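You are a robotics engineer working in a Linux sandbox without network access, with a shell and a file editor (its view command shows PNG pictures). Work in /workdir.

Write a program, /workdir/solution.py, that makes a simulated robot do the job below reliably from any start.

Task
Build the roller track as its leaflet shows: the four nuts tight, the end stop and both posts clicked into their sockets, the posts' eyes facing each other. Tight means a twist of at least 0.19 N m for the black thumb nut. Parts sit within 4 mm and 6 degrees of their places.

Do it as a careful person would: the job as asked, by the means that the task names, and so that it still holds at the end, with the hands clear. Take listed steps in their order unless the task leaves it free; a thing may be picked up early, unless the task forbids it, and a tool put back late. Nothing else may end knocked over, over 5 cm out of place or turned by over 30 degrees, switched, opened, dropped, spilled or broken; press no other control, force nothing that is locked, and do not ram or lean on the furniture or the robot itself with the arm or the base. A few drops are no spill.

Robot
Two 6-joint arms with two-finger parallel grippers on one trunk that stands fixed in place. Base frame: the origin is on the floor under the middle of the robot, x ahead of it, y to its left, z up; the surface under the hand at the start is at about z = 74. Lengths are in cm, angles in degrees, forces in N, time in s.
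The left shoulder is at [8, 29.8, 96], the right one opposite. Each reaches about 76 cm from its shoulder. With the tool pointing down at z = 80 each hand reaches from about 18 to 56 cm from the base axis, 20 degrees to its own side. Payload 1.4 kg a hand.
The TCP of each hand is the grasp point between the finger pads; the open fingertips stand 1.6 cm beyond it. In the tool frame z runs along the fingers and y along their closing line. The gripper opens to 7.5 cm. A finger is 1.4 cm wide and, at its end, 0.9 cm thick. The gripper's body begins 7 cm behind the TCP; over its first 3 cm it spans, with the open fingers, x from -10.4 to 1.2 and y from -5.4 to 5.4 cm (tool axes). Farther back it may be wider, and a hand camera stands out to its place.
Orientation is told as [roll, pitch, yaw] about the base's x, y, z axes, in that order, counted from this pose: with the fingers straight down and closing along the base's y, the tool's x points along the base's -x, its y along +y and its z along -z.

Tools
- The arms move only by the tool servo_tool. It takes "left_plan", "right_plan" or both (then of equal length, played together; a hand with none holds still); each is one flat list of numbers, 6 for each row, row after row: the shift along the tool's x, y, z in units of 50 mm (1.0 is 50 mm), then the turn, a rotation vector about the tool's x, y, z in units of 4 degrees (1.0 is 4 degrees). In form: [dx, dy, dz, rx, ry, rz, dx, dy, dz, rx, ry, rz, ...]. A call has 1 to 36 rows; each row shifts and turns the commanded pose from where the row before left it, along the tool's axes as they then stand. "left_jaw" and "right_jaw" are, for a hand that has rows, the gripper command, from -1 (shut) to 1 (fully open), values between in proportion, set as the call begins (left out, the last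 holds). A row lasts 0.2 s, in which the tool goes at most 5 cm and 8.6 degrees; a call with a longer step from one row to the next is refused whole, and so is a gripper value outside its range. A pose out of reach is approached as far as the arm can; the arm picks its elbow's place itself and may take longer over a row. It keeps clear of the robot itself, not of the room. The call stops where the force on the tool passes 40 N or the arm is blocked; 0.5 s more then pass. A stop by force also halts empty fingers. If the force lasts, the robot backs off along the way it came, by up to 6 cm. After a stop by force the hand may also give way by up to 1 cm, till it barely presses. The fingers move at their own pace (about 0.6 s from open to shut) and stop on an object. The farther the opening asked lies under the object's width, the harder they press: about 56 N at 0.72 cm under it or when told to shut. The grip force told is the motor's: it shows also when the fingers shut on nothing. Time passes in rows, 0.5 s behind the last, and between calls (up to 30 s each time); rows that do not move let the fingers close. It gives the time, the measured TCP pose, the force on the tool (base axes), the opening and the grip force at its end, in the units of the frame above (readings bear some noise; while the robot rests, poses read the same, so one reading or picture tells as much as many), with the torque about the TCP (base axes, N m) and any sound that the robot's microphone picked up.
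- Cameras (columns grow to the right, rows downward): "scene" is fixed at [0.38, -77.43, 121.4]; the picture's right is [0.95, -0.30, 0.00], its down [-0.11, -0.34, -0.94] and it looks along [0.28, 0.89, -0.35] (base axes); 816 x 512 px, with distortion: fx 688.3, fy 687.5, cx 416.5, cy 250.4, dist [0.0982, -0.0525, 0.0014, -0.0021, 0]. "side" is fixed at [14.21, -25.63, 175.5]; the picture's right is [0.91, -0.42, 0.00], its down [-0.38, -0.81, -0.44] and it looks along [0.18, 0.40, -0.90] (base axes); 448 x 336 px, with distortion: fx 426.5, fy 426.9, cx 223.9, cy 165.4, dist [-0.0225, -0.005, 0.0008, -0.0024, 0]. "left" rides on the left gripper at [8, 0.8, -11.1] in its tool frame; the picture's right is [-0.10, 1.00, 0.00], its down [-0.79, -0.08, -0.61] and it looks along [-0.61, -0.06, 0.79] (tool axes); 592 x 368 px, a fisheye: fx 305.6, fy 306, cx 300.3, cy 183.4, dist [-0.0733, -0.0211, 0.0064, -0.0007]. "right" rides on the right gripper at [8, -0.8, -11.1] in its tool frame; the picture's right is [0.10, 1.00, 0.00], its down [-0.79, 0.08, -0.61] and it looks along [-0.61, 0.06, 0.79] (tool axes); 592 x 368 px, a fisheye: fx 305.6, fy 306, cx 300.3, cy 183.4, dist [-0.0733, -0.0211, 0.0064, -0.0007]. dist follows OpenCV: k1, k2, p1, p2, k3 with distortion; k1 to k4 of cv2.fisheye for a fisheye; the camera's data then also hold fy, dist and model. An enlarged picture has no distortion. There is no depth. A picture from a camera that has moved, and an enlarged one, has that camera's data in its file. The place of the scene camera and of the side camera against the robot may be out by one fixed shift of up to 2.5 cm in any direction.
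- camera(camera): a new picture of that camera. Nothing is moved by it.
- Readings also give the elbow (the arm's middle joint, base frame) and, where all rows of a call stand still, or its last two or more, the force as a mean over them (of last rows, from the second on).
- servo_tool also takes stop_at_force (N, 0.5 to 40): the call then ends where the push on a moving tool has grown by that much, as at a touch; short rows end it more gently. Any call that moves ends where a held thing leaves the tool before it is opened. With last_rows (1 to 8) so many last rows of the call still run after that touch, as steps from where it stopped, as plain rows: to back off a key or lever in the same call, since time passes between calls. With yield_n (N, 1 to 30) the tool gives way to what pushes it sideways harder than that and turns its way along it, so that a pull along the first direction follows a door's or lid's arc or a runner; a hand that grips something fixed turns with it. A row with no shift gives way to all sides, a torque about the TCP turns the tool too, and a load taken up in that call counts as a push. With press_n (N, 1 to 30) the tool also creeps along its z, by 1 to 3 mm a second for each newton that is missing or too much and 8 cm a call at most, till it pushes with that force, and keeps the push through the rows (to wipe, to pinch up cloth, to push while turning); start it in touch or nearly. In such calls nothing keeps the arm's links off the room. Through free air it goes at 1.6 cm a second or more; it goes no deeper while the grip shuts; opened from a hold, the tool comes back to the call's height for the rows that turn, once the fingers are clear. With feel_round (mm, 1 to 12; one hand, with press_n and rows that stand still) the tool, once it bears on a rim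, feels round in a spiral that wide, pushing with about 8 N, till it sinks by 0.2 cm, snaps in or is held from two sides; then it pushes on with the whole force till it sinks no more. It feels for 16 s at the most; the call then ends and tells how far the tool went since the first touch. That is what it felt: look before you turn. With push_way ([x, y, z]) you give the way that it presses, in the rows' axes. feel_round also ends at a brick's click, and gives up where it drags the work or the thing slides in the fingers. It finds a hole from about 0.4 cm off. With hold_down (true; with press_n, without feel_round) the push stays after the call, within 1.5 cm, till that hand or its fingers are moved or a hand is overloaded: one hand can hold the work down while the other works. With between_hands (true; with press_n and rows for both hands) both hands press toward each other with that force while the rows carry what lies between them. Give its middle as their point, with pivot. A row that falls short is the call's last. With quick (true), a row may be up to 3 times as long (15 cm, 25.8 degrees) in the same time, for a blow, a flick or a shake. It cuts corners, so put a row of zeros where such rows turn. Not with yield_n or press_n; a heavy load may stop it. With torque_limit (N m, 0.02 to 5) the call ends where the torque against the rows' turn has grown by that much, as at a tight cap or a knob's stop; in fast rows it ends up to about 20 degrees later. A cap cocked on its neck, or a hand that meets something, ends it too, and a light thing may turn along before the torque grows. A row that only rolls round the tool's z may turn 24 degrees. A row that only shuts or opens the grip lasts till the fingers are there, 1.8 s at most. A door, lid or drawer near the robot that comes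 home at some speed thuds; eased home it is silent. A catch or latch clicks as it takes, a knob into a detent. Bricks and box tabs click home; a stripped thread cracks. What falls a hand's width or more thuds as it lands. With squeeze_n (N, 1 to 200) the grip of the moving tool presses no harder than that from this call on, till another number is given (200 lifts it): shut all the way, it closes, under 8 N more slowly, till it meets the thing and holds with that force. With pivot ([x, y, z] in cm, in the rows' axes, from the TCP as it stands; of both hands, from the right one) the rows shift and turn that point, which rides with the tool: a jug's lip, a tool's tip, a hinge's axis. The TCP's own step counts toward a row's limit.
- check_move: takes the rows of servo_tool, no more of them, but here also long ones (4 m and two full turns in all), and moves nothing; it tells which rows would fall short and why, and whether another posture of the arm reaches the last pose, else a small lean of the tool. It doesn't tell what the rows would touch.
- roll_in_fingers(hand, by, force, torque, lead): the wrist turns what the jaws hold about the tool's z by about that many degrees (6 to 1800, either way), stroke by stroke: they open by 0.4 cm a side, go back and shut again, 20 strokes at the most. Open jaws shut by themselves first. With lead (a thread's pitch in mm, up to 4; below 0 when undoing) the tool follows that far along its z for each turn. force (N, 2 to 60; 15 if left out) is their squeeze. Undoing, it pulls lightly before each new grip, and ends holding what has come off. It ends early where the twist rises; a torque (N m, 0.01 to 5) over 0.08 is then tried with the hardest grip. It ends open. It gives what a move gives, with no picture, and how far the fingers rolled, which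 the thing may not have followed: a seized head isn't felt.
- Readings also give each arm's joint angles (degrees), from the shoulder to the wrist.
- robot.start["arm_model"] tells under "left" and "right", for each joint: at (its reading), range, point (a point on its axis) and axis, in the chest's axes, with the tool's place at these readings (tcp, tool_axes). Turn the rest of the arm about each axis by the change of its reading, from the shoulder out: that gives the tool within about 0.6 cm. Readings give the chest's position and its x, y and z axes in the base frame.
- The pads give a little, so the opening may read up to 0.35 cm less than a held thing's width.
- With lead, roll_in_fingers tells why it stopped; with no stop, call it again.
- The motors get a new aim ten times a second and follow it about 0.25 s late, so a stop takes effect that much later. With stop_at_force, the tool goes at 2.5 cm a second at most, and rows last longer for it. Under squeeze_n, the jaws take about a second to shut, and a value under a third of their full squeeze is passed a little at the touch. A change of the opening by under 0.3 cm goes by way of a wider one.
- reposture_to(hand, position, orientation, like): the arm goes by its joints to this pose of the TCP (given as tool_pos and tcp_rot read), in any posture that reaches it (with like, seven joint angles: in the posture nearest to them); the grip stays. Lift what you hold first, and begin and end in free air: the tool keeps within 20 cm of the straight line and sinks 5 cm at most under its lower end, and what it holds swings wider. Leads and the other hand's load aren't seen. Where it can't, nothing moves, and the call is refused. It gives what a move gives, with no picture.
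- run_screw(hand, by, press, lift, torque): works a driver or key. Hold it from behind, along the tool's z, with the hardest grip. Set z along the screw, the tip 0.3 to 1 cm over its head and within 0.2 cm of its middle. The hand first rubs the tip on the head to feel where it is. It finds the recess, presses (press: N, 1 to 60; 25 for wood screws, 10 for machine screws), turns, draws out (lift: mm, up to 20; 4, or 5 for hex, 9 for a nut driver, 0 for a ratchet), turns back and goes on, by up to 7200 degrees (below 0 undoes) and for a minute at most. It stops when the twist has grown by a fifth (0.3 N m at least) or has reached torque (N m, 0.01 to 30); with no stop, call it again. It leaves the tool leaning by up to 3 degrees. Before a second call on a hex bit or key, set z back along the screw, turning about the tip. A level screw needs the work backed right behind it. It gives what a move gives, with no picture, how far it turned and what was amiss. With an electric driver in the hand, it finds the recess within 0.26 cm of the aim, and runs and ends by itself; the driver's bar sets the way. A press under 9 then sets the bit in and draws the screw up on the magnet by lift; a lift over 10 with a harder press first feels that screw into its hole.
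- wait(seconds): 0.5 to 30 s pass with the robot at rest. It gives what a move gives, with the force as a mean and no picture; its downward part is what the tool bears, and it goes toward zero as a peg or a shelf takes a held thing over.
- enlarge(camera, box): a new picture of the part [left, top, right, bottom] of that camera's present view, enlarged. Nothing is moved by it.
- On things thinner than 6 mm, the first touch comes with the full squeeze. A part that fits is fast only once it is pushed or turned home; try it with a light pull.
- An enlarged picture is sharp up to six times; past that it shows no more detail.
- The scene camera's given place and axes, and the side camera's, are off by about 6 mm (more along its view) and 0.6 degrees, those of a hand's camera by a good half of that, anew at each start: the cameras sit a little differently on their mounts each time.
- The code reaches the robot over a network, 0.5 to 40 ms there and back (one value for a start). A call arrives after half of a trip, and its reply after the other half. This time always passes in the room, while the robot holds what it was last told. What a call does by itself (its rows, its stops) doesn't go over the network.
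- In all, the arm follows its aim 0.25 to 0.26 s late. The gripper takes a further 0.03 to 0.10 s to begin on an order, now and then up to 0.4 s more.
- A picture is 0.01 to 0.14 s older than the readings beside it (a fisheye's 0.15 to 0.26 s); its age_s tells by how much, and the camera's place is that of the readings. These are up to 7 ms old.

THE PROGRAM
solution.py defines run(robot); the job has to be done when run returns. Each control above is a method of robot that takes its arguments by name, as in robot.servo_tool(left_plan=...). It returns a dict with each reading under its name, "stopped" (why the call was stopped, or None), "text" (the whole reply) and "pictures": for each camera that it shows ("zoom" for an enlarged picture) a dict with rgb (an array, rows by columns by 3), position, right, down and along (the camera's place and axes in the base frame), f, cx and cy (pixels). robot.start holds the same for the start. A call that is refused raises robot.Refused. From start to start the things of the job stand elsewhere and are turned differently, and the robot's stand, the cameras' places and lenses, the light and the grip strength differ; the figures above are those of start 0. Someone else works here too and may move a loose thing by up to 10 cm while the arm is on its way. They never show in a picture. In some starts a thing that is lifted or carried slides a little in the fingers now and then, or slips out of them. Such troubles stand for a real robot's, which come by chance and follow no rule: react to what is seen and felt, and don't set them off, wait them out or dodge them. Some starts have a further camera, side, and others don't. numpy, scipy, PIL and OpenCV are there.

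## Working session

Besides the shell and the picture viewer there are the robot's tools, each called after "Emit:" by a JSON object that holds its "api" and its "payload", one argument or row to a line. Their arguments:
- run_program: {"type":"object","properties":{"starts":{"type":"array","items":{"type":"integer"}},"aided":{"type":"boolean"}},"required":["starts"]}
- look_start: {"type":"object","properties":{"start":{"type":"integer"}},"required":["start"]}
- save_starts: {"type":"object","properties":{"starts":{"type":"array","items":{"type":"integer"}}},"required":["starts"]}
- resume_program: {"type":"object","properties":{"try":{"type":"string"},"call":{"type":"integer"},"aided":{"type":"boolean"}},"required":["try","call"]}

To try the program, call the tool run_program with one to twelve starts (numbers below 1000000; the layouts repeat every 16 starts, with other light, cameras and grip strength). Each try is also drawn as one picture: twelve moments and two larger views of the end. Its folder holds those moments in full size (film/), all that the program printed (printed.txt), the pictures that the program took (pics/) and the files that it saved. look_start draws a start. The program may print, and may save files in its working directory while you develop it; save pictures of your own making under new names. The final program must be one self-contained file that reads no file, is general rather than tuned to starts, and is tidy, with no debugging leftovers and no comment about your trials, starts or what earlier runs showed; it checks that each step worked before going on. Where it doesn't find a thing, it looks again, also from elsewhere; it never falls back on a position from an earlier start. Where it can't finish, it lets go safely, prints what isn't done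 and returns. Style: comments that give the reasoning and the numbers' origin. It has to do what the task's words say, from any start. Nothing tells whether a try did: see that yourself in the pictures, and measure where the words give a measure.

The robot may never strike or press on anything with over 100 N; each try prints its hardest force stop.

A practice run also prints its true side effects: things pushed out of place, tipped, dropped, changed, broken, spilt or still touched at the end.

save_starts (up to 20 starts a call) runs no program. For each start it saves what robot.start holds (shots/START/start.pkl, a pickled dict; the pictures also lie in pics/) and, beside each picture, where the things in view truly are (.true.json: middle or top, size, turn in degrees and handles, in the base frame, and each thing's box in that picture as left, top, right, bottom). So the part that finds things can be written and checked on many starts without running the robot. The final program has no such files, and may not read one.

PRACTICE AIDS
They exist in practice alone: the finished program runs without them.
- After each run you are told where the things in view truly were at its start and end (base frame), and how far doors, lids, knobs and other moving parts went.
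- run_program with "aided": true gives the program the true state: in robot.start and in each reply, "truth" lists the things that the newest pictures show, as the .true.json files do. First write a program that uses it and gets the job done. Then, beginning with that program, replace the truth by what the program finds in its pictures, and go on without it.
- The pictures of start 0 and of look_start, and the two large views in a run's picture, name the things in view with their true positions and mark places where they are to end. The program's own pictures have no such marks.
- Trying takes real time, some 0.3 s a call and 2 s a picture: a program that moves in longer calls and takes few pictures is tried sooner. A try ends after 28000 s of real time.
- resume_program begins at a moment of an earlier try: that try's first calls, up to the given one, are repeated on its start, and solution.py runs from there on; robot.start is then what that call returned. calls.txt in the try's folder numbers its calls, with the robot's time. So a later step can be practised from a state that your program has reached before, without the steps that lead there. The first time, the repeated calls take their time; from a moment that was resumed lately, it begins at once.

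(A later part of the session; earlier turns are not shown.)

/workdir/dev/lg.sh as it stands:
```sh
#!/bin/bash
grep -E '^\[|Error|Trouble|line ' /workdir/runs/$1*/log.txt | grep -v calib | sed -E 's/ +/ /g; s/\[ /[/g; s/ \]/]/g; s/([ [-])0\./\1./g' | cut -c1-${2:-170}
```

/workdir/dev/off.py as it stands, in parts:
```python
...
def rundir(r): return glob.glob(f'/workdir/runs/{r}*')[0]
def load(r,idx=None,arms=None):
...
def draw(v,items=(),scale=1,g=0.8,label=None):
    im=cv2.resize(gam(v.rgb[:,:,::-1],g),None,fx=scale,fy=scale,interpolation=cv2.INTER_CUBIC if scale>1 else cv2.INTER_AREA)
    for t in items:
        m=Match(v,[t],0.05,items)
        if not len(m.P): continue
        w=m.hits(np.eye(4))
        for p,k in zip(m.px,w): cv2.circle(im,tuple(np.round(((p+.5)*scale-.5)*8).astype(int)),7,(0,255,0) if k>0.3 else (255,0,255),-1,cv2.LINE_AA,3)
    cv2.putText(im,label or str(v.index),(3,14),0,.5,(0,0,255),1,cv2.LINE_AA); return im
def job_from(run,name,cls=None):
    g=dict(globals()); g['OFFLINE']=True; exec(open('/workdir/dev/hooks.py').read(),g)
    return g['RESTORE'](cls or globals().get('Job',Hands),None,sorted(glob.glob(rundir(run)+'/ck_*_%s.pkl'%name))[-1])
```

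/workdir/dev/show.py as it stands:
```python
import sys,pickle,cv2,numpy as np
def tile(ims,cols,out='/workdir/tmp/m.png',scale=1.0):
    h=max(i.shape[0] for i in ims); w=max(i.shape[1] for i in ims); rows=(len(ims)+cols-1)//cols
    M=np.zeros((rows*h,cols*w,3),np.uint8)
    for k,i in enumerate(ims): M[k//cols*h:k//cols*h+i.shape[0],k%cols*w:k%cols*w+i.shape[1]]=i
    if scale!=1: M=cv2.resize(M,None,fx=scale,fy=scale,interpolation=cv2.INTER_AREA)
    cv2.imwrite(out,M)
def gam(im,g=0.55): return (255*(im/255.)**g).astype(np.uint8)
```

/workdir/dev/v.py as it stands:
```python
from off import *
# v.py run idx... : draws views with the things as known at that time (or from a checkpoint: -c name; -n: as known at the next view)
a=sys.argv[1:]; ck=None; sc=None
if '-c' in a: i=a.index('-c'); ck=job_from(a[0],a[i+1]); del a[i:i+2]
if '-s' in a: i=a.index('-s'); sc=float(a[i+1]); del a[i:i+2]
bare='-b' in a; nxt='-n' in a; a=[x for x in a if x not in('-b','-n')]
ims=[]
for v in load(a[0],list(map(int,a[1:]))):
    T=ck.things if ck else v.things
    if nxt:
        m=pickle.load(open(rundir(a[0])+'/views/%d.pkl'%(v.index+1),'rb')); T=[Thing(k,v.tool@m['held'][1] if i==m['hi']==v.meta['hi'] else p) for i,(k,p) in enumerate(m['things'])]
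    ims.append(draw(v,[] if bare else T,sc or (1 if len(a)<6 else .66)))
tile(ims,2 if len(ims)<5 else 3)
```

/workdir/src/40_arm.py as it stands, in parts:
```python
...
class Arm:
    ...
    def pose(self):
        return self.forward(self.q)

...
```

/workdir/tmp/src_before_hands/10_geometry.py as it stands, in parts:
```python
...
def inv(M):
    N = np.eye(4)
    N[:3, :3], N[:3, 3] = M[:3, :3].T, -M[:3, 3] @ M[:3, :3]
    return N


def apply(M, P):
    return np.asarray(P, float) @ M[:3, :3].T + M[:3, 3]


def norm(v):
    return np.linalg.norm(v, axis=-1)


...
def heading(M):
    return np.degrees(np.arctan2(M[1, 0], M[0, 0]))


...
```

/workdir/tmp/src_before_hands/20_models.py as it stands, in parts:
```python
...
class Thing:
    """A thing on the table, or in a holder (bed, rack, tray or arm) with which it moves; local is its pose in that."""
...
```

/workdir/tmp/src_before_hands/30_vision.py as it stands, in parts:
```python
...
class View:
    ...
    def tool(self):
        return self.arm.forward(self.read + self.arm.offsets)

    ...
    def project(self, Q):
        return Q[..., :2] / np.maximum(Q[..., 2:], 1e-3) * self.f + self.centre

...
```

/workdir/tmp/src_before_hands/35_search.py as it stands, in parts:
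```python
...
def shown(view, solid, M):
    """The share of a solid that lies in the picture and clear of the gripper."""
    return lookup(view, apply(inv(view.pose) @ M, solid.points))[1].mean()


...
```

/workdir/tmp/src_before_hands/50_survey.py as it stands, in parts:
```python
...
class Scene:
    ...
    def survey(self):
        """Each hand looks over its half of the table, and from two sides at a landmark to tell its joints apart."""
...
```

```bash
cd /workdir && sed -i 's/^grep -E/grep -hE/' dev/lg.sh && for s in 16 17 20; do echo == $s; dev/lg.sh 019_start$s 200; done
```

```text
== 16
[.0 v-1] PLAN stop right 1.80 [. . 7.] tilt 16 0 15 .17
[7.6 v0] locate stop [.32 .12 -.41 -.07 .47 -.33] .71 263
[9.9 v1] locate stop [.02 .16 .03 . .11 .24] .72 381
[13.0 v1] down [.04 -.02 -.04 -.19 -.1 .16] [-1.1 -.1 -.1]
[14.9 v1] shut .84 55.50 [.05 -.01 -.02 -.22 -.03 .25]
[16.5 v2] grip [-.01 -.01 -.01 .09 .01 -.28] .74 or [-.01 -. -.01 .11 .02 -.27] .74 228
[27.2 v3] locate bed [-.09 .05 .36 -1. .22 .06] .80 380
[27.2 v3] grip [.02 .01 .01 .08 .08 -.07] .75 or [.04 .02 -.02 .1 .08 -.06] .75 161
[31.9 v4] locate bed [-.15 .28 -.02 . -.03 -.23] .76 556
[31.9 v4] grip [.01 .02 . .05 .11 -.05] .70 or [.12 .02 -.21 .05 .11 -.07] .73 160
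[31.9 v4] off [.19 -.42 .59 .18 -.42 .58] [-.4 -.2 -.2]
[33.7 v4] off [.01 .07 -.02 .03 .06 -.03] [-1.5 -3.8 -.8]
[35.3 v4] off [.06 .06 .08 .05 .06 .08] [-1.1 -3.6 -.4]
[36.6 v4] off [.13 .01 -.12 .13 .01 -.12] [.3 3. -.6]
[38.0 v4] off [-.02 -. -. -.03 . -.01] [-.6 2.3 -1.]
[38.0 v5] locate bed [-.1 -.26 .13 -.1 .18 .28] .83 420
[38.0 v5] grip [.02 .03 . .14 .08 .1] .77 or [.04 .03 -.03 .14 .14 .07] .77 150
[38.0 v5] off [.05 .22 -.09 .08 .21 -.09] [-.6 2.3 -1.]
[39.8 v5] off [.05 -.03 -.02 .05 -.03 -.02] [1.5 4.6 -.4]
[41.2 v6] locate bed [.03 .04 -.11 .01 -.07 -.04] .84 445
[41.2 v6] grip [.02 .05 . .15 .08 .14] .64 or [.04 .05 -.02 .17 .12 .17] .65 156
[41.2 v6] peck 0 0 [-.14 -.01 .6 -.13 -.01 .61] [-1.7 -3.9 .5] []
[43.3 v6] off [-.24 .06 .19 -.24 .07 .18] [.3 1.7 -.9]
[44.6 v6] off [.02 -.06 .13 .01 -.06 .13] [-.3 -.9 -1.3]
[44.6 v7] locate bed [-.04 -.04 .07 -.05 .09 .02] .84 430
[44.6 v7] grip [.01 .01 .01 .11 .04 .02] .73 or [.01 .01 . .11 .04 .01] .73 163
[44.6 v7] off [.03 -.04 .07 .01 -.03 .07] [-.3 -.9 -1.3]
[46.5 v8] locate bed [-.01 .05 -.03 .04 .05 .03] .83 447
[46.5 v8] grip [.04 .01 .02 .13 .07 .04] .72 or [.04 .01 .03 .14 .1 .03] .71 154
[46.5 v8] peck 0 0 [.02 -.04 .47 .01 -.04 .48] [-.3 .3 .8] []
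[48.5 v8] lowered [-.05 -.01 -.1 -.06 -.01 -.11] [1. 3.5 3.9] []
[50.6 v8] press 10 [.02 .08 -.31 .02 .08 -.3] [-1.8 -2.9 10.] [] None
[52.8 v8] press 18 [.13 .39 -.52 .15 .39 -.41] [-3.8 .4 17.9] [] None
[54.9 v8] press 26 [.27 .58 -.83 .29 .56 -.6] [-8.9 -2.2 26.1] [] None
[54.9 v8] Traceback (most recent call last):
 File "solution.py", line 1691, in run
 File "solution.py", line 1683, in loop
 File "solution.py", line 1563, in insert
 File "solution.py", line 827, in play
== 17
[.0 v-1] PLAN reflector left 2.60 [. .2 7.9] tilt 42 0 -15 relay 3.12
[10.1 v0] locate reflector [.13 -.03 .17 .38 -.24 -1.33] .75 319
[12.5 v1] locate reflector [-.12 .08 .04 .04 -.08 -.12] .72 405
[22.3 v1] down [.2 -.01 .13 -.12 .23 .25] [1.8 -.4 .5]
[24.2 v1] shut 1.84 54.00 [-.03 -.07 .15 . -.24 .13]
[25.8 v2] grip [-.03 .1 .02 .38 -.08 -.1] .58 or [-.28 .08 .09 .23 -.03 -.11] .74 381
[34.4 v2] set [.11 .12 -.3 -.48 -.49 -.5] [-.6 -.4 .]
[37.5 v3] locate reflector [-.07 .28 .5 -.1 .09 -1.17] .16 259
[37.5 v3] Traceback (most recent call last):
 File "solution.py", line 1691, in run
 File "solution.py", line 1682, in loop
 File "solution.py", line 1487, in set_down
 File "solution.py", line 1425, in find
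== 20
[.0 v-1] PLAN stop left 1.23 [. . 7.] tilt 18 -5 0 .12
[6.5 v0] locate stop [-.17 -.52 .04 -.1 .4 -1.77] .77 307
[8.7 v1] locate stop [-.15 .06 .01 .05 .09 -.2] .78 401
[13.0 v1] down [-.01 -.07 -.06 .1 -.2 -.13] [-3.4 1.4 .7]
[14.9 v1] shut .86 55.10 [-.21 -.16 -.04 .37 -.42 -.01]
[16.5 v2] grip [-.05 .03 -.02 .52 -.19 -.29] .77 or [.01 .03 -.03 .54 -1.48 -.26] .81 315
[20.3 v3] locate bed [.17 .28 .04 .11 .22 -.11] .67 511
[20.3 v3] grip [-.01 .03 -. .23 .04 -.01] .78 or [-.03 .03 .03 .22 .22 -.01] .78 194
[24.9 v4] locate bed [-.03 .1 -.02 -.07 -.08 .26] .72 633
[24.9 v4] grip [. .04 -. .24 .05 -.1] .79 or [-.02 .03 .03 .22 .17 -.08] .78 210
[24.9 v4] off [.06 -.22 .53 .05 -.21 .55] [-.4 -.5 1.]
[26.7 v4] off [-.06 -.15 -.12 -.06 -.15 -.06] [-1.6 1.4 -.2]
[28.0 v4] off [-. -. -.01 -. -. .03] [-1.4 .3 -.4]
[29.5 v4] off [.02 -.1 .06 .01 -.09 .09] [1.9 -.9 -1.]
[30.9 v4] off [.06 .17 .16 .05 .17 .17] [-1.9 .5 .2]
[32.2 v4] off [. .02 .03 -. .02 .05] [-1.1 -.3 .]
[32.2 v5] locate bed [.03 .01 -.05 -.02 . .] .80 460
[32.2 v5] grip [.01 .03 . .11 .09 -.14] .77 or [-.01 .02 .02 .08 .27 -.11] .77 161
[32.2 v5] off [-.04 -. .07 -.03 -.01 .1] [-1.1 -.3 .]
[34.0 v6] locate bed [.02 -.04 -.08 -.07 .04 -.05] .79 482
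[34.0 v6] grip [.01 .03 . -.07 .03 -.01] .78 or [. .03 .01 -.07 .09 -.02] .78 139
[34.0 v6] peck 0 0 [-.07 -.12 .55 -.08 -.12 .69] [-1.7 1.3 7.2] []
[36.0 v6] off [-.04 -.25 -. -.04 -.25 .02] [1.6 -.9 -.6]
[37.3 v6] off [.02 .11 .09 .03 .11 .09] [-1.5 1.1 .1]
[38.6 v6] off [.03 .09 .06 .03 .09 .06] [-.2 -.5 .7]
[39.9 v6] off [-.04 -.01 -.04 -.04 -.02 -.02] [1.1 .2 -.7]
[39.9 v7] locate bed [-.06 .07 .09 .09 -.03 .05] .80 455
[39.9 v7] grip [-.01 .03 -.01 .1 .06 -.05] .79 or [-.04 .02 .03 .05 .23 -.03] .79 149
[39.9 v7] off [.04 -.08 -.12 .04 -.08 -.1] [1.1 .2 -.7]
[41.7 v7] off [.07 -.01 -.05 .07 -.01 -.04] [-.3 .5 -.4]
[43.0 v8] locate bed [.04 -.05 -.02 -.02 .06 .02] .80 513
[43.0 v8] grip [-.02 . -.01 -.01 .03 -.03] .77 or [-.05 -. .03 -.02 .13 -.04] .77 136
[43.0 v8] peck 0 0 [-.03 .11 .27 -.02 .11 .35] [-.5 .8 .8] []
[44.8 v8] lowered [-.05 .07 -.1 -.04 .07 -.1] [1.3 -.8 3.7] []
[47.0 v8] press 10 [-.03 .11 -.14 -.03 .11 -.15] [-.4 -.3 9.7] [] None
[49.1 v8] press 18 [-.02 .04 -.29 -.02 .04 -.29] [-2.6 2.1 18.2] [] None
[51.2 v8] press 26 [-.03 .02 -.35 -.03 .02 -.35] [-2.3 1.6 25.2] [] None
[51.2 v8] Traceback (most recent call last):
 File "solution.py", line 1691, in run
 File "solution.py", line 1683, in loop
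 File "solution.py", line 1563, in insert
 File "solution.py", line 827, in play
```

```bash
cd /workdir && dev/lg.sh 019_start19 190 | grep -v "  *off\|locate\|grip" | head -90
```

```text
[.0 v-1] PLAN rail left .73 [.33 -. 1.89] tilt 12 4 0 .19
[17.5 v1] down [-.06 .06 .06 -.07 -.15 -.41] [-.9 .3 -.8]
[19.2 v1] shut 1.51 52.80 [-.11 .12 .14 -.16 -.18 -.41]
[33.3 v5] peck 0 0 [-.21 .12 1.47 -.21 .05 1.65] [-.6 -.5 -.8] []
[35.5 v5] lowered [.04 .08 -.1 .05 .03 -.05] [-.2 -1.3 17.4] []
[38.7 v6] placed [-.06 -.02 .07 -.08 -.21 -.03] .84 331
[38.7 v6] CHECK rail0 cpu 6
[38.7 v6] PLAN rail right .33 [.17 -. 1.85] tilt 6 0 0 relay 2.19
[55.5 v8] down [.09 -.05 .06 .01 .07 -.05] [-.9 . 1.]
[57.4 v8] shut 1.51 52.90 [.15 -.12 .18 .03 .11 -.05]
[67.2 v9] set [.13 -.11 -.04 -.16 -.32 .03] [-3.5 -2.3 5.2]
[70.2 v10] PLAN rail left .06 [. . 1.8] tilt 0 0 0 .01
[91.8 v12] down [.09 -.22 .16 .23 .26 -.02] [1.5 -1.6 -.8]
[93.8 v12] shut 1.50 52.90 [.08 -.05 .03 -.01 .12 -.12]
[114.7 v16] peck 0 0 [-.03 -.09 1.75 -.03 -.06 1.56] [-1.2 -1.2 -.2] []
[117.0 v16] lowered [-.09 -.12 -.11 -.08 -.16 -.16] [1.1 1.8 8.1] []
[120.3 v17] placed [-. . .02 .02 .26 .05] .83 343
[120.3 v17] CHECK rail1 cpu 14
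[120.3 v17] PLAN nut left .13 [. . 1.85] tilt 0 0 0 .29
[132.7 v20] down [-.01 .09 .05 -.32 -.1 -.14] [-.4 .5 .9]
[134.9 v20] shut 2.20 52.80 [-.01 .1 .05 -.33 -.1 -.11]
[152.1 v24] peck 0 0 [-.11 .07 .93 -.1 .09 .81] [-1.5 .5 7.7] []
[156.1 v26] peck 0 0 [-.04 -.01 .89 -.03 -. .79] [.1 -.2 4.6] []
[161.6 v28] peck 1 0 [-.13 -.05 .9 -.14 -.07 .77] [-1.6 -.8 7.2] []
[169.6 v30] peck -1 0 [.13 -.03 .66 .15 -.01 .56] [.2 -.6 -.7] []
[173.4 v31] placed [.08 .11 .43 .26 .17 -.03] .73 152
[173.4 v31] CHECK nuton0 cpu 21
[173.4 v31] stroke left 24 .00
[177.9 v32] placed [.06 .02 .59 .07 -.54 -.1] .67 148
[188.0 v32] turn 0 23 .03 2.39 [-.14 .07 2.11] -> .07 [.36 -.16 2.06] [2. -2.6 1.6] None []
[195.4 v33] placed [.12 -.06 .66 -1.04 -.58 -.27] .63 150
[203.9 v33] turn 1 23 -.01 2.41 [-.21 -.12 2.29] -> .04 [.09 -.1 2.18] [3. -.9 7.2] None []
[211.4 v34] placed [.08 -.03 .54 -.59 -.28 .] .60 147
[220.0 v34] turn 2 23 -.01 2.37 [-. -.12 2.08] -> .07 [.08 -.1 2.06] [1.8 -1.3 3.6] None []
[227.4 v35] placed [.08 -.02 .49 -.54 -.24 -.09] .59 147
[235.9 v35] turn 3 23 .01 2.33 [-.07 -.17 2.19] -> .04 [.06 -.11 2.13] [3.2 -1.7 4.1] None []
[243.4 v36] placed [.09 -.04 .46 -.61 -.49 -.05] .61 148
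[251.9 v36] turn 4 23 .01 2.28 [-.07 -.14 2.25] -> .03 [.09 -.1 2.16] [1.9 -2.1 2.2] None []
[259.4 v37] placed [.11 -.06 .43 -.74 -.44 -.07] .61 147
[267.9 v37] turn 5 23 -.03 2.20 [-.17 -.16 2.25] -> .07 [.06 -.13 2.2] [.8 -1.6 7.1] None []
[275.3 v38] placed [.1 -.06 .37 -.77 -.38 -.09] .59 146
[283.9 v38] turn 6 23 -.04 2.28 [-.03 -.22 2.23] -> .06 [.1 -.11 2.15] [2.3 -2. 7.3] None []
[291.3 v39] placed [.15 -.12 .4 -1.04 -1. -.01] .63 148
[299.9 v39] turn 7 23 -.02 2.27 [-.07 -.15 2.28] -> .04 [-.01 -.08 2.16] [3.4 -2.3 6.6] None []
[307.3 v40] placed [.19 -.18 .41 -1.18 -1.43 .01] .67 148
[315.8 v40] turn 8 23 -.05 2.28 [-.14 -.11 2.22] -> .05 [.08 -.14 2.13] [.7 -3.2 6.1] None []
[323.2 v41] placed [.15 -.14 .3 -1.11 -1.05 -.03] .68 147
[331.8 v41] turn 9 23 -.02 2.27 [-.06 -.16 2.25] -> .05 [.06 -.19 2.14] [2.6 -2.2 5.9] None []
[339.3 v42] placed [.14 -.12 .24 -.59 -1.15 -.01] .65 147
[347.8 v42] turn 10 23 -.02 2.28 [-.17 -.14 2.21] -> .10 [.09 -.14 2.13] [2.8 -2.6 4.5] None []
[355.3 v43] placed [.14 -.11 .2 -.78 -1.02 -.04] .64 147
[363.8 v43] turn 11 22 -.03 2.28 [-.14 -.11 2.17] -> -.22 [.07 -.18 2.13] [-1.2 -1.8 -.1] stopped in row 26 (left hand): the torque grew by the amount asked; the commanded pose is now the me
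[370.8 v44] placed [.12 -.07 .14 -.47 -.91 .09] .63 146
[374.7 v44] turn 12 0 .02 2.24 [-.13 -.1 2.27] -> -.31 [-.11 -.18 2.25] [.8 1.9 .2] stopped in row 4 (left hand): the torque grew by the amount asked; the commanded pose is now the measured 
[377.9 v45] placed [.08 -.05 .09 -.6 -.61 -.16] .74 133
[377.9 v45] CHECK nut0 cpu 26
[377.9 v45] PLAN nut left .01 [. . 1.85] tilt 0 0 0 .04
[387.2 v47] TROUBLE the nut does not show where it was
[398.3 v49] nut [(0.15, array([32., -5.])), (0.15, array([37., 24.])), (0.1, array([31., -5.]))]
[416.7 v51] nut [(0.15, array([37., 24.])), (0.12, array([49., 28.])), (0.11, array([63., 6.]))]
[432.7 v53] nut [(0.15, array([37., 24.])), (0.12, array([49., 28.])), (0.11, array([63., 6.]))]
[449.7 v55] nut [(0.31, array([20., 6.])), (0.14, array([31., -5.])), (0.12, array([49., 28.]))]
[454.2 v56] close [.44 .43]
[454.2 v56] PLAN nut left .01 [. . 1.85] tilt 0 0 0 .05
[460.7 v58] TROUBLE the nut does not show where it was
[471.8 v60] nut [(0.14, array([32., -5.])), (0.11, array([38., 24.])), (0.11, array([30., -6.]))]
[490.0 v62] nut [(0.14, array([49., 29.])), (0.11, array([38., 24.])), (0.1, array([63., 4.]))]
[505.9 v64] nut [(0.11, array([38., 24.])), (0.11, array([49., 28.])), (0.1, array([63., 4.]))]
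[523.0 v66] nut [(0.36, array([20., 6.])), (0.13, array([49., 28.])), (0.09, array([63., 3.]))]
[527.1 v67] close [.3 .3]
[540.6 v69] nut [(0.13, array([49., 28.])), (0.13, array([41., 56.])), (0.1, array([42., 56.]))]
[559.0 v71] nut [(0.16, array([33., 51.])), (0.13, array([41., 56.])), (0.12, array([49., 28.]))]
[576.8 v73] nut [(0.19, array([41., 58.])), (0.17, array([41., 55.])), (0.17, array([43., 56.]))]
[596.2 v75] nut [(0.19, array([41., 58.])), (0.17, array([43., 56.])), (0.16, array([41., 55.]))]
[613.3 v77] nut [(0.19, array([41., 58.])), (0.18, array([43., 60.])), (0.17, array([41., 55.]))]
[613.3 v77] Traceback (most recent call last):
 File "solution.py", line 1679, in loop
 File "solution.py", line 1454, in pick
 File "solution.py", line 1425, in find
 File "solution.py", line 1691, in run
 File "solution.py", line 1681, in loop
 File "solution.py", line 1119, in seek
 File "solution.py", line 1110, in gather
 raise Trouble("not found: " + kind)
<run_path>.Trouble: not found: nut
```

```bash
cd /workdir && tail -7 runs/019_start20/calls.txt | cut -c1-330; ls runs/019_start20; dev/lg.sh 019_start18 150 | grep -v "  *off\|locate\|grip\|placed" | awk '!/turn/ || /stopped/ || NR%6==0' | cut -c1-140 | head -70
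```

```text
30 41.7 s servo_tool
31 43.0 s servo_tool
32 43.0 s enlarge
33 44.8 s servo_tool
34 47.0 s servo_tool
35 49.1 s servo_tool
36 51.2 s servo_tool
calls.txt
film
film.png
log.txt
pics
printed.txt
solution.py
views
[.0 v-1] PLAN rail left 1.38 [3.22 . 1.87] tilt 8 0 0 .25
[18.9 v1] down [.07 -.04 -.05 .46 -.15 -.08] [.1 .1 1.1]
[20.9 v1] shut 1.46 52.10 [.09 -.06 -.01 .29 -.18 -.1]
[41.5 v5] peck 0 0 [.02 .07 1.75 .02 .02 1.77] [-1.3 1.3 -.6] []
[43.9 v5] lowered [-.03 .03 -.05 -.03 .06 -.09] [1.7 -1.1 8.2] []
[47.2 v6] CHECK rail0 cpu 6
[47.2 v6] PLAN rail left 1.83 [.22 . 1.87] tilt 8 -8 0 .11
[64.7 v8] down [-. .1 -.02 -.29 -.13 -.] [-4.5 2.9 3.9]
[66.5 v8] shut 1.52 52.00 [.2 -.02 .12 .23 .68 .]
[80.8 v12] peck 0 0 [-.01 -.06 1.79 -.01 -.02 1.66] [-.4 1.3 .] []
[83.1 v12] lowered [-.12 .05 -.02 -.12 .03 -.19] [-.2 -.8 2.2] []
[86.2 v13] CHECK rail1 cpu 10
[86.2 v13] PLAN nut left 1.61 [-.33 . 1.94] tilt 12 0 0 2.37
[102.3 v15] down [.21 .05 .13 .13 .39 -.23] [2.6 -.5 -.1]
[104.2 v15] shut 2.21 52.20 [.22 .04 .13 .13 .4 -.22]
[116.2 v19] peck 0 0 [-.08 -.01 .91 -.08 -.02 .83] [-.1 1.1 12.1] []
[120.4 v21] peck 0 0 [-.06 -.2 .93 -.06 -.2 .83] [-2.1 .5 10.7] []
[125.9 v23] peck 1 0 [-.25 -.24 .95 -.27 -.22 .85] [-1.4 -.5 14.6] []
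[134.2 v25] peck -1 0 [.09 -.08 .52 .12 -.11 .45] [-1.8 .8 3.1] []
[138.1 v26] CHECK nuton0 cpu 20
[138.1 v26] stroke left 24 .00
[188.6 v29] turn 2 23 -.01 2.40 [.2 .09 2.07] -> .04 [-.03 . 2.08] [.5 -1. 3.7] None []
[285.5 v35] turn 8 23 -.06 2.26 [.18 .16 2.11] -> .01 [-.14 .06 2.19] [.5 -.4 1.7] None []
[335.1 v38] turn 11 22 -.06 2.28 [-.03 .08 2.09] -> -.24 [-.01 .11 2.12] [-1.7 2.6 -1.8] stopped in row 25 (left hand): the torque grew by t
[350.0 v39] turn 12 14 .06 2.30 [.1 .06 2.28] -> -.03 [-.14 -1.82 2.46] [-1.3 1.3 -.1] stopped in row 18 (left hand): the held thing left th
[353.5 v40] CHECK nut0 cpu 25
[353.5 v40] PLAN nut left .20 [. . 1.85] tilt 0 0 0 .23
[370.3 v42] down [.13 -.36 -.25 .6 .15 .05] [1.4 -1.5 -.6]
[372.2 v42] shut 2.35 52.00 [.13 -.36 -.26 .61 .15 .05]
[388.2 v46] peck 0 0 [-.12 -.19 .68 -.11 -.16 .68] [-.5 -.3 6.7] []
[393.6 v48] peck 0 0 [-.07 -.07 .67 -.06 -.03 .65] [-1.9 -.2 7.1] []
[398.9 v50] peck 1 0 [-.32 -.14 .7 -.31 -.1 .67] [-.5 1.4 9.4] []
[404.3 v52] peck -1 0 [.21 -.13 .37 .21 -.13 .35] [-1.1 .6 -.3] []
[408.0 v53] CHECK nuton1 cpu 32
[408.0 v53] stroke left 24 .00
[474.1 v57] turn 3 23 .00 2.25 [. .34 2.08] -> .03 [-.07 -.18 2.08] [-.5 -.4 4.2] None []
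[570.1 v63] turn 9 23 -.03 2.27 [-.02 .39 2.22] -> .04 [-.1 -.19 2.2] [.2 .1 2.6] None []
[614.4 v66] turn 12 2 -.02 2.26 [-.07 .39 2.11] -> -.16 [.09 .39 2.12] [.9 .8 1.5] stopped in row 4 (left hand): the torque grew by the amou
[621.8 v66] turn 13 2 -.06 2.40 [-.1 -.07 2.22] -> -.35 [-.09 .03 2.16] [1.9 .9 1.7] stopped in row 6 (left hand): the torque grew by the am
[625.1 v67] CHECK nut1 cpu 37
[625.1 v67] PLAN nut left .56 [. . 1.85] tilt 0 0 0 .78
[642.2 v69] down [-.08 -.2 -.13 .21 -.25 -.04] [2.6 -1.2 .2]
[644.1 v69] shut 2.35 52.00 [-.08 -.23 -.15 .31 -.24 -.04]
[666.6 v73] peck 0 0 [.33 -.58 .91 .34 -.66 .87] [-2. 1.4 12.6] []
[681.6 v75] peck 0 0 [.41 -.67 .94 .42 -.7 .85] [-1.3 2.5 15.2] []
[696.8 v77] peck 1 0 [.73 -.77 .57 .73 -.74 .51] [-1.5 -1.1 7.1] []
[700.8 v78] CHECK nuton2 cpu 45
[700.8 v78] stroke left 24 .00
[785.2 v83] turn 4 23 -.01 .00 [-.41 1.09 2.2] -> -.01 [.91 .25 2.02] [3. .9 -.7] None []
[798.9 v84] turn 5 6 -.01 .56 [-.19 .44 2.25] -> -.01 [.14 .85 2.06] [2.3 .7 -.3] stopped in row 10 (left hand): the held thing left the too
[880.4 v89] turn 10 22 -.01 .53 [.22 -.5 2.16] -> .03 [.07 .11 2.26] [.9 1.6 1.8] None []
[912.2 v91] turn 12 13 -.04 .54 [.14 -.56 2.29] -> .00 [-.87 -.07 2.27] [2.1 .4 -.6] stopped in row 17 (left hand): the held thing left the 
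[976.9 v91] turn 16 23 .00 .51 [.09 -.28 2.33] -> .08 [.04 .02 2.37] [1. .9 3.4] None []
[1076.9 v91] turn 22 23 .03 .01 [.14 -.76 2.62] -> .06 [-.23 -.6 2.67] [.9 -.8 2.6] None []
[1176.8 v91] turn 28 23 -.02 .02 [.08 -1.22 2.78] -> .05 [.22 -1.26 2.74] [1.4 .7 .] None []
[1202.7 v92] CHECK nut2 cpu 52
[1202.7 v92] NO PLAN nut
[1202.7 v92] PLAN stop left 1.30 [. . 7.] tilt 26 0 0 .15
[1233.5 v94] down [-2.76 .72 .02 -.4 -1.76 .28] [1. -1.1 .4]
[1235.4 v94] shut .02 40.50 [-2.73 .72 .03 -.39 -1.72 .28]
[1235.4 v94] TROUBLE the fingers shut to .0 cm on the stop
[1252.9 v96] stop [(0.61, array([48., -4.])), (0.07, array([47., -3.])), (0.0, array([34., 19.]))]
[1252.9 v96] PLAN stop left 1.30 [. . 7.] tilt 26 0 0 .07
[1276.6 v98] down [-2.55 .69 .18 -.28 -1.71 .25] [.5 -.9 -.1]
[1278.6 v98] shut .00 39.70 [-2.62 .7 .14 -.29 -1.75 .26]
[1278.6 v98] TROUBLE the fingers shut to .0 cm on the stop
[1296.1 v100] stop [(0.61, array([48., -4.])), (0.07, array([47., -2.]))]
[1296.1 v100] PLAN stop left 1.30 [. . 7.] tilt 26 0 0 .05
[1319.6 v102] down [-2.55 .7 .21 -.32 -1.45 .17] [-1.8 .5 -.7]
[1321.8 v102] shut .00 40.20 [-2.42 .67 .26 -.28 -1.29 .14]
```

View /workdir/runs/019_start17/film.png

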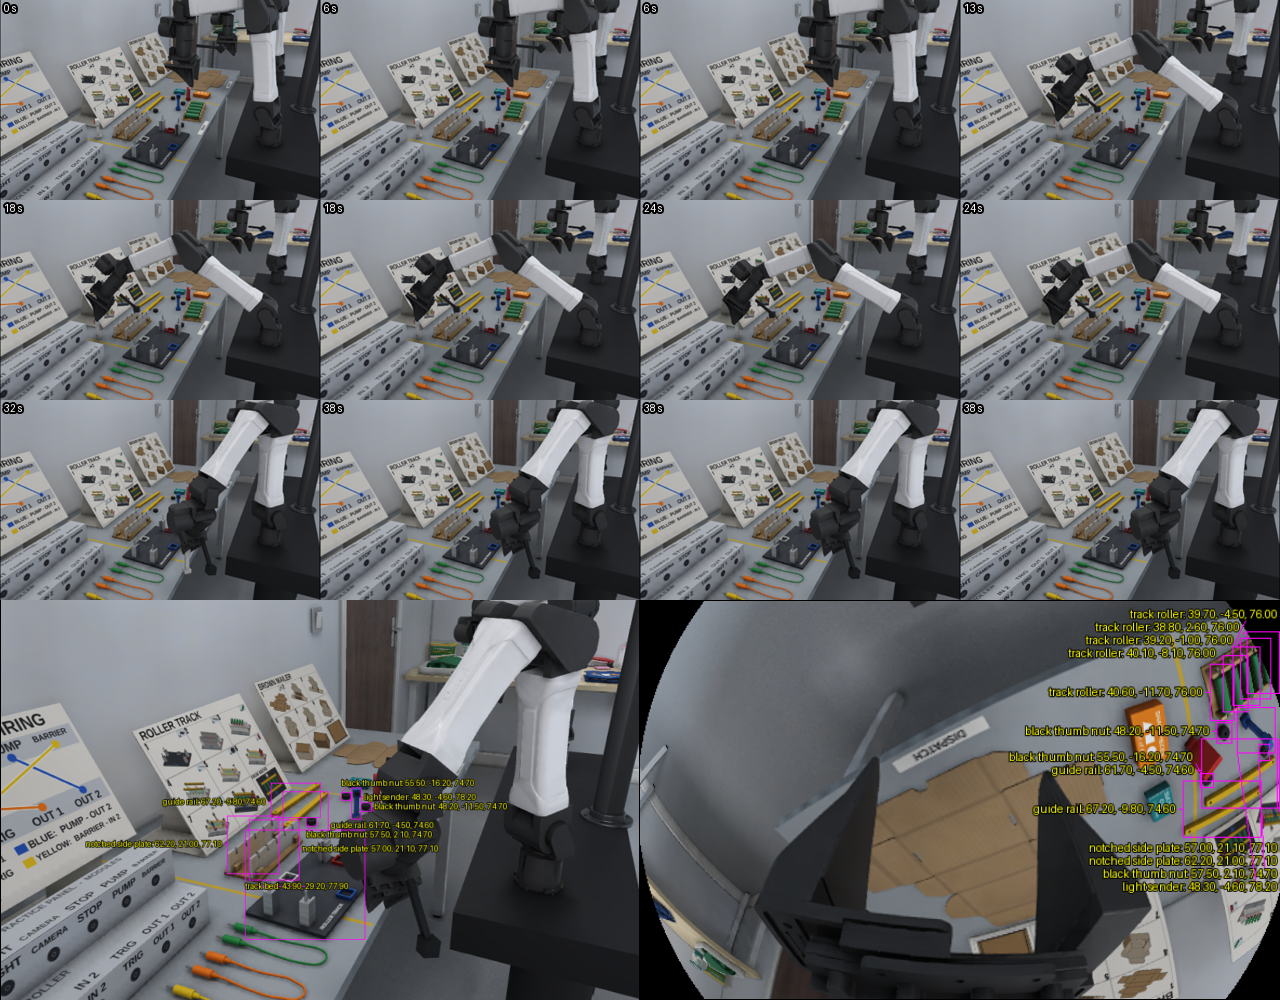

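```bash
cd /workdir && grep -E "turn (10|11|12|13) " runs/019_start18/log.txt | sed -E 's/ +/ /g' | cut -c1-420 | head -8; grep -E "^\[(342|353)" runs/019_start18/log.txt | cut -c1-200; cd dev; timeout 200 python3 - <<'P'
from off import *
for f in sorted(glob.glob('/workdir/runs/01[3-6]*/ck_*survey.pkl')):
    r=f.split('/')[-2]; j=job_from(r,'survey'); L=j.leaflet.pose
    P=np.vstack([apply(inv(L),t.bounds) for t in j.things if t is not j.leaflet])
    print(r,L[:2,3],round(heading(L),1),P.min(0)[:2],P.max(0)[:2])
P
```

```text
[318.4 v37] turn 10 23 -0.05 2.28 [0.02 0.21 2.12] -> 0.05 [-0.02 0.11 2.14] [-0.7 -0.7 3.6] None []
[335.1 v38] turn 11 22 -0.06 2.28 [-0.03 0.08 2.09] -> -0.24 [-0.01 0.11 2.12] [-1.7 2.6 -1.8] stopped in row 25 (left hand): the torque grew by the amount asked; the commanded pose is now the measured one []
[350.0 v39] turn 12 14 0.06 2.30 [0.1 0.06 2.28] -> -0.03 [-0.14 -1.82 2.46] [-1.3 1.3 -0.1] stopped in row 18 (left hand): the held thing left the tool; the commanded pose is now the measured one []
[586.1 v64] turn 10 23 0.00 2.24 [-0.03 0.36 2.18] -> 0.05 [-0.11 -0.16 2.1 ] [-1.8 0.3 3. ] None []
[602.7 v65] turn 11 23 -0.05 2.27 [-0.02 0.32 2.11] -> 0.12 [-0.07 -0.24 2.06] [-0.6 -1.1 7. ] None []
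[614.4 v66] turn 12 2 -0.02 2.26 [-0.07 0.39 2.11] -> -0.16 [0.09 0.39 2.12] [0.9 0.8 1.5] stopped in row 4 (left hand): the torque grew by the amount asked; the commanded pose is now the measured one []
[621.8 v66] turn 13 2 -0.06 2.40 [-0.1 -0.07 2.22] -> -0.35 [-0.09 0.03 2.16] [1.9 0.9 1.7] stopped in row 6 (left hand): the torque grew by the amount asked; the commanded pose is now the measured one []
[880.4 v89] turn 10 22 -0.01 0.53 [ 0.22 -0.5 2.16] -> 0.03 [0.07 0.11 2.26] [0.9 1.6 1.8] None []
[342.4 v39] locate bed [ 0.02  0.02  0.06 -0.14  0.33 -0.08] 0.70 770
[342.4 v39] placed [-0.06 -0.04 -0.11 -0.59 -0.19  0.05] 0.72 140
[353.5 v40] locate bed [-0.03 -0.01  0.02 -0.07 -0.36  0.26] 0.82 600
[353.5 v40] placed [-0.01 -0.08  0.09 -0.92 -0.11  0.3 ] 0.65 154
[353.5 v40] CHECK nut0 cpu 25
[353.5 v40] PLAN nut left 0.20 [0.   0.   1.85] tilt 0 0 0  0.23
014_start16 [64.61 -0.11] -2.6 [-43.9  -18.84] [-5.77 39.21]
016_start17 [74.12 -8.74] 0.7 [-39.7  -13.02] [-2.89 51.43]
016_start18 [65.17  4.24] 1.8 [-39.91 -13.81] [-5.8  42.33]
016_start19 [65.77  9.64] -0.8 [-46.7  -22.32] [-3.46 40.22]
016_start20 [72.97 -0.89] -4.9 [-44.01 -18.75] [-4.21 39.26]
```

```bash
cd /workdir/dev && timeout 200 python3 v.py 019_start18 17 19 21 25 72 73 75 77 78 -n -s 0.62
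```

```text
(no output)
```

View /workdir/tmp/m.png

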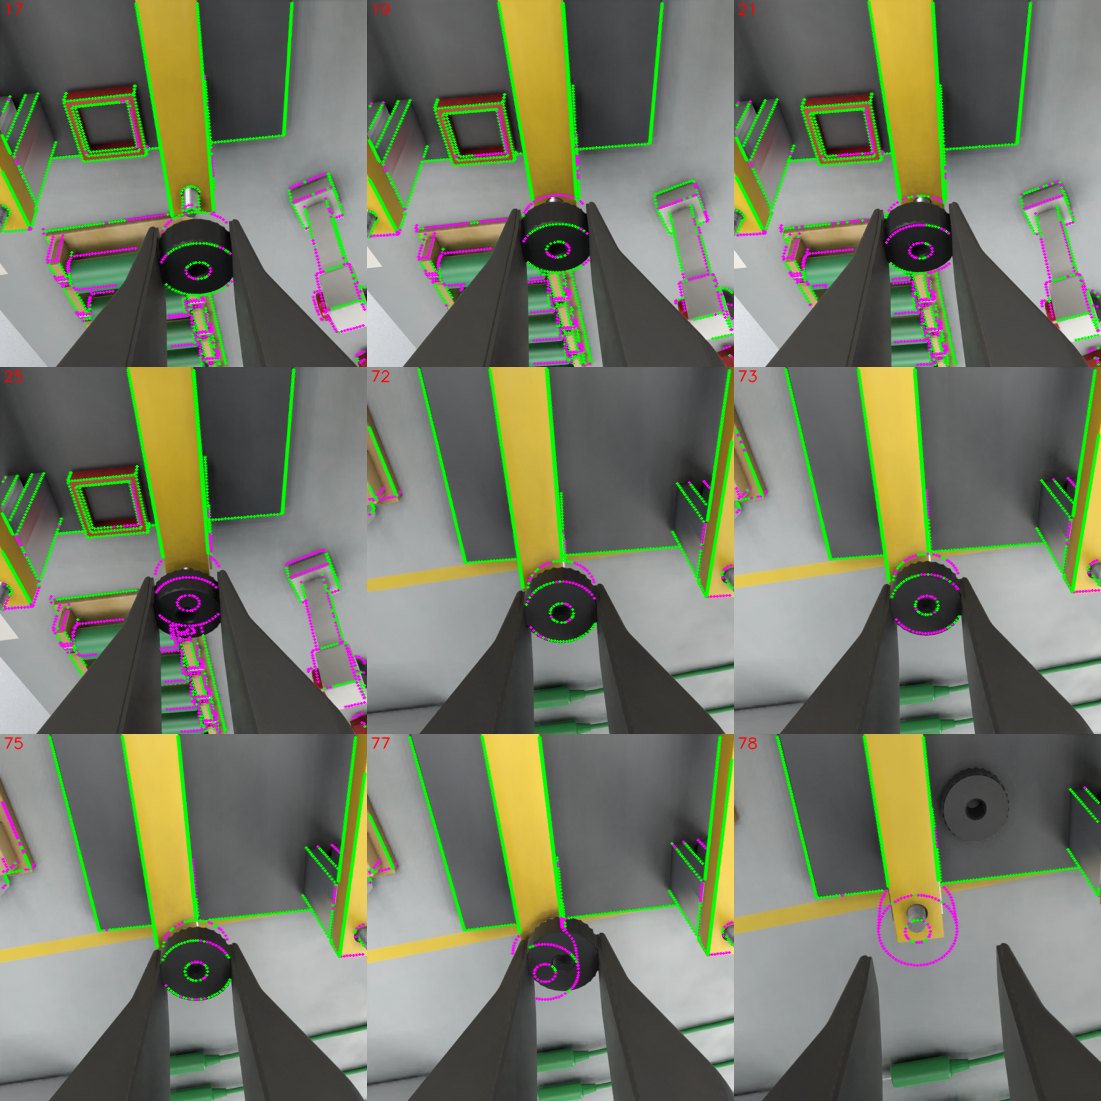

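```bash
cd /workdir && dev/lg.sh 019_start19 150 | sed -n '/PLAN nut/,/nuton0/p' | head -42; cd dev; timeout 200 python3 - <<'P'
from off import *
ims=[]
for r,i in (('019_start19',20),('019_start19',21),('019_start19',23),('019_start19',24),('019_start19',30),('019_start19',31)):
    v,=load(r,[i]); m=pickle.load(open(rundir(r)+'/views/%d.pkl'%(i+1),'rb'))
    T=[Thing(k,v.tool@m['held'][1] if j==m['hi']==v.meta['hi'] else p) for j,(k,p) in enumerate(m['things'])]
    n=min([t for t in T if t.kind=='nut'],key=lambda t:norm(t.middle-v.tool[:3,3])); c=v.project(apply(inv(v.pose),n.middle)); h=int(2.2*v.f/norm(n.middle-v.pose[:3,3]))
    s=370/(2*h); im=draw(v,T,s,0.5); x,y=(c*s).astype(int); im=cv2.copyMakeBorder(im,200,200,200,200,0); ims.append(im[y+15:y+385,x+15:x+385])
tile(ims,3)
P
```

```text
[120.3 v17] PLAN nut left .13 [. . 1.85] tilt 0 0 0 .29
[124.2 v18] locate nut [.3 .04 -.3 .5 -.01 -.] .82 205
[127.1 v19] locate nut [.33 -.01 -.15 . .14 .] .78 322
[128.5 v20] locate nut [.01 -. -.03 -.06 -.02 -.] .77 322
[132.7 v20] down [-.01 .09 .05 -.32 -.1 -.14] [-.4 .5 .9]
[134.9 v20] shut 2.20 52.80 [-.01 .1 .05 -.33 -.1 -.11]
[136.4 v21] grip [.03 -.14 .03 -.1 .04 -.03] .67 or [-.07 -.14 .21 -.09 -1.73 -.01] .68 299
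[141.1 v22] locate bed [.12 .15 -.12 .02 -.13 -.11] .82 1123
[141.1 v22] grip [.06 -.13 .04 .02 .04 -.03] .54 or [.07 -.13 .03 . .5 -.01] .55 131
[143.6 v22] off [-.03 .04 .36 -.02 .06 .37] [-1.1 -.2 -.1]
[145.0 v22] off [-.11 .12 -.11 -.1 .13 -.16] [-1.1 -.7 -.2]
[146.3 v22] off [.13 -.2 .08 .13 -.19 .07] [.1 1.3 .3]
[147.6 v22] off [-.17 .2 -.05 -.16 .22 -.1] [1.6 .9 -.3]
[148.9 v23] locate bed [.04 .02 -. .01 .03 .06] .83 1052
[148.9 v23] grip [.09 -.11 .05 .04 .04 -.02] .51 or [.09 -.11 .07 .02 -.37 -.] .54 119
[148.9 v23] off [-.02 -.12 -.06 -.02 -.11 -.09] [-.7 . -.2]
[150.8 v23] off [.03 -.02 -.05 .04 -.01 -.09] [1.5 1. -.2]
[152.1 v24] locate bed [.05 -.03 -.09 .03 .02 -.01] .84 1012
[152.1 v24] grip [.05 -.12 .04 .02 .01 -.03] .50 or [.02 -.13 .12 .02 -1.32 -.01] .54 122
[152.1 v24] peck 0 0 [-.11 .07 .93 -.1 .09 .81] [-1.5 .5 7.7] []
[154.2 v24] off [-.01 -.01 .15 -.01 -.01 .15] [.5 1.8 -.6]
[154.2 v25] locate bed [.04 . .15 -.05 -.02 .06] .80 1161
[154.2 v25] grip [.04 -.11 .03 . .04 -.02] .54 or [.07 -.11 -.02 -.01 .77 -.01] .53 126
[154.2 v25] off [-.03 -.02 .01 -.03 -.02 .01] [.5 1.8 -.6]
[156.1 v26] locate bed [.06 .05 -.13 .14 -.03 .03] .83 1041
[156.1 v26] grip [.05 -.12 .03 .02 .01 -.03] .56 or [.03 -.13 .1 .02 -.9 -.01] .57 121
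[156.1 v26] peck 0 0 [-.04 -.01 .89 -.03 -. .79] [.1 -.2 4.6] []
[158.3 v26] off [.09 .14 .33 .08 .14 .32] [1. 1.2 -.6]
[159.6 v26] off [-.04 .06 -.02 -.05 .05 -.06] [-.9 -.4 .]
[159.6 v27] locate bed [-.03 -. .09 -.14 .05 .] .80 1130
[159.6 v27] grip [.04 -.12 .03 .03 .03 -.02] .56 or [.07 -.12 -.01 .01 .5 -.01] .57 124
[159.6 v27] off [-. .05 -.08 -.02 .03 -.13] [-.9 -.4 .]
[161.6 v28] locate bed [. -.01 -.07 .08 .04 .03] .84 1010
[161.6 v28] grip [.05 -.13 .03 .02 .01 -.02] .53 or [.04 -.13 .07 .02 -.52 -.01] .56 121
[161.6 v28] peck 1 0 [-.13 -.05 .9 -.14 -.07 .77] [-1.6 -.8 7.2] []
[163.7 v28] off [-.35 -.04 .27 -.36 -.06 .27] [1.1 1.4 -.8]
[165.0 v28] off [-.1 .09 -.1 -.09 .11 -.14] [-1.5 -.7 -.7]
[166.3 v28] off [.05 -.06 .03 .06 -.05 .02] [-1. .4 -.9]
[166.3 v29] locate bed [.01 .03 .06 .05 -.08 .03] .83 1074
[166.3 v29] grip [.04 -.15 .03 .01 .03 -.03] .53 or [.07 -.14 -.01 .02 .25 -.01] .54 125
[166.3 v29] off [.06 -.12 -.04 .07 -.11 -.06] [-1. .4 -.9]
[168.2 v29] off [-.08 .03 -.02 -.07 .05 -.04] [1.9 1.3 .]
```

View /workdir/tmp/m.png

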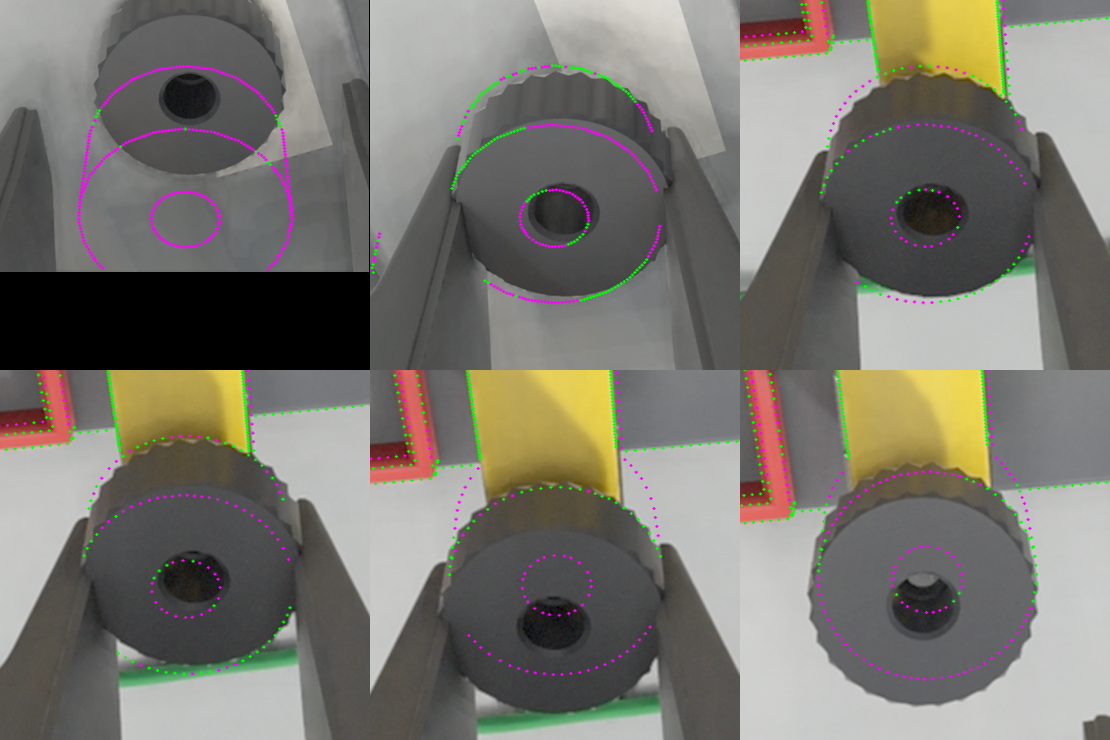

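```bash
cd /workdir/dev; timeout 400 python3 - <<'P'
from off import *
c=[]
for r in ('019_start19','019_start18','019_start16','019_start20'):
    d=rundir(r); n=len(glob.glob(d+'/views/*.pkl'))
    for i0 in range(0,n,10):
      for v in load(r,list(range(i0,i0+10))):
        for t in v.things:
            if t.kind=='nut' and not t.holder and shown(v,t.solid,t.pose)>0.95:
                D=t.middle-v.pose[:3,3]; el=np.degrees(np.arcsin(-D[2]/norm(D))); h=int(2*v.f/norm(D)); p=v.project(apply(inv(v.pose),t.middle)).astype(int)
                im=cv2.copyMakeBorder(v.rgb,200,200,200,200,0)[p[1]+200-h:p[1]+200+h,p[0]+200-h:p[0]+200+h]
                if h>22: c.append((el,h,cv2.resize(gam(im[:,:,::-1],0.5),(180,180),interpolation=cv2.INTER_CUBIC)))
c.sort(key=lambda x:x[0]); print([(round(a),b) for a,b,_ in c[:18]]); tile([x[2] for x in c[:18]],6)
P
```

```text
[(32, 41), (35, 48), (36, 48), (36, 46), (37, 45), (38, 44), (46, 34), (48, 26), (49, 236), (53, 28), (53, 28), (57, 30), (58, 33), (59, 135), (60, 39), (60, 38), (60, 204), (60, 33)]
```

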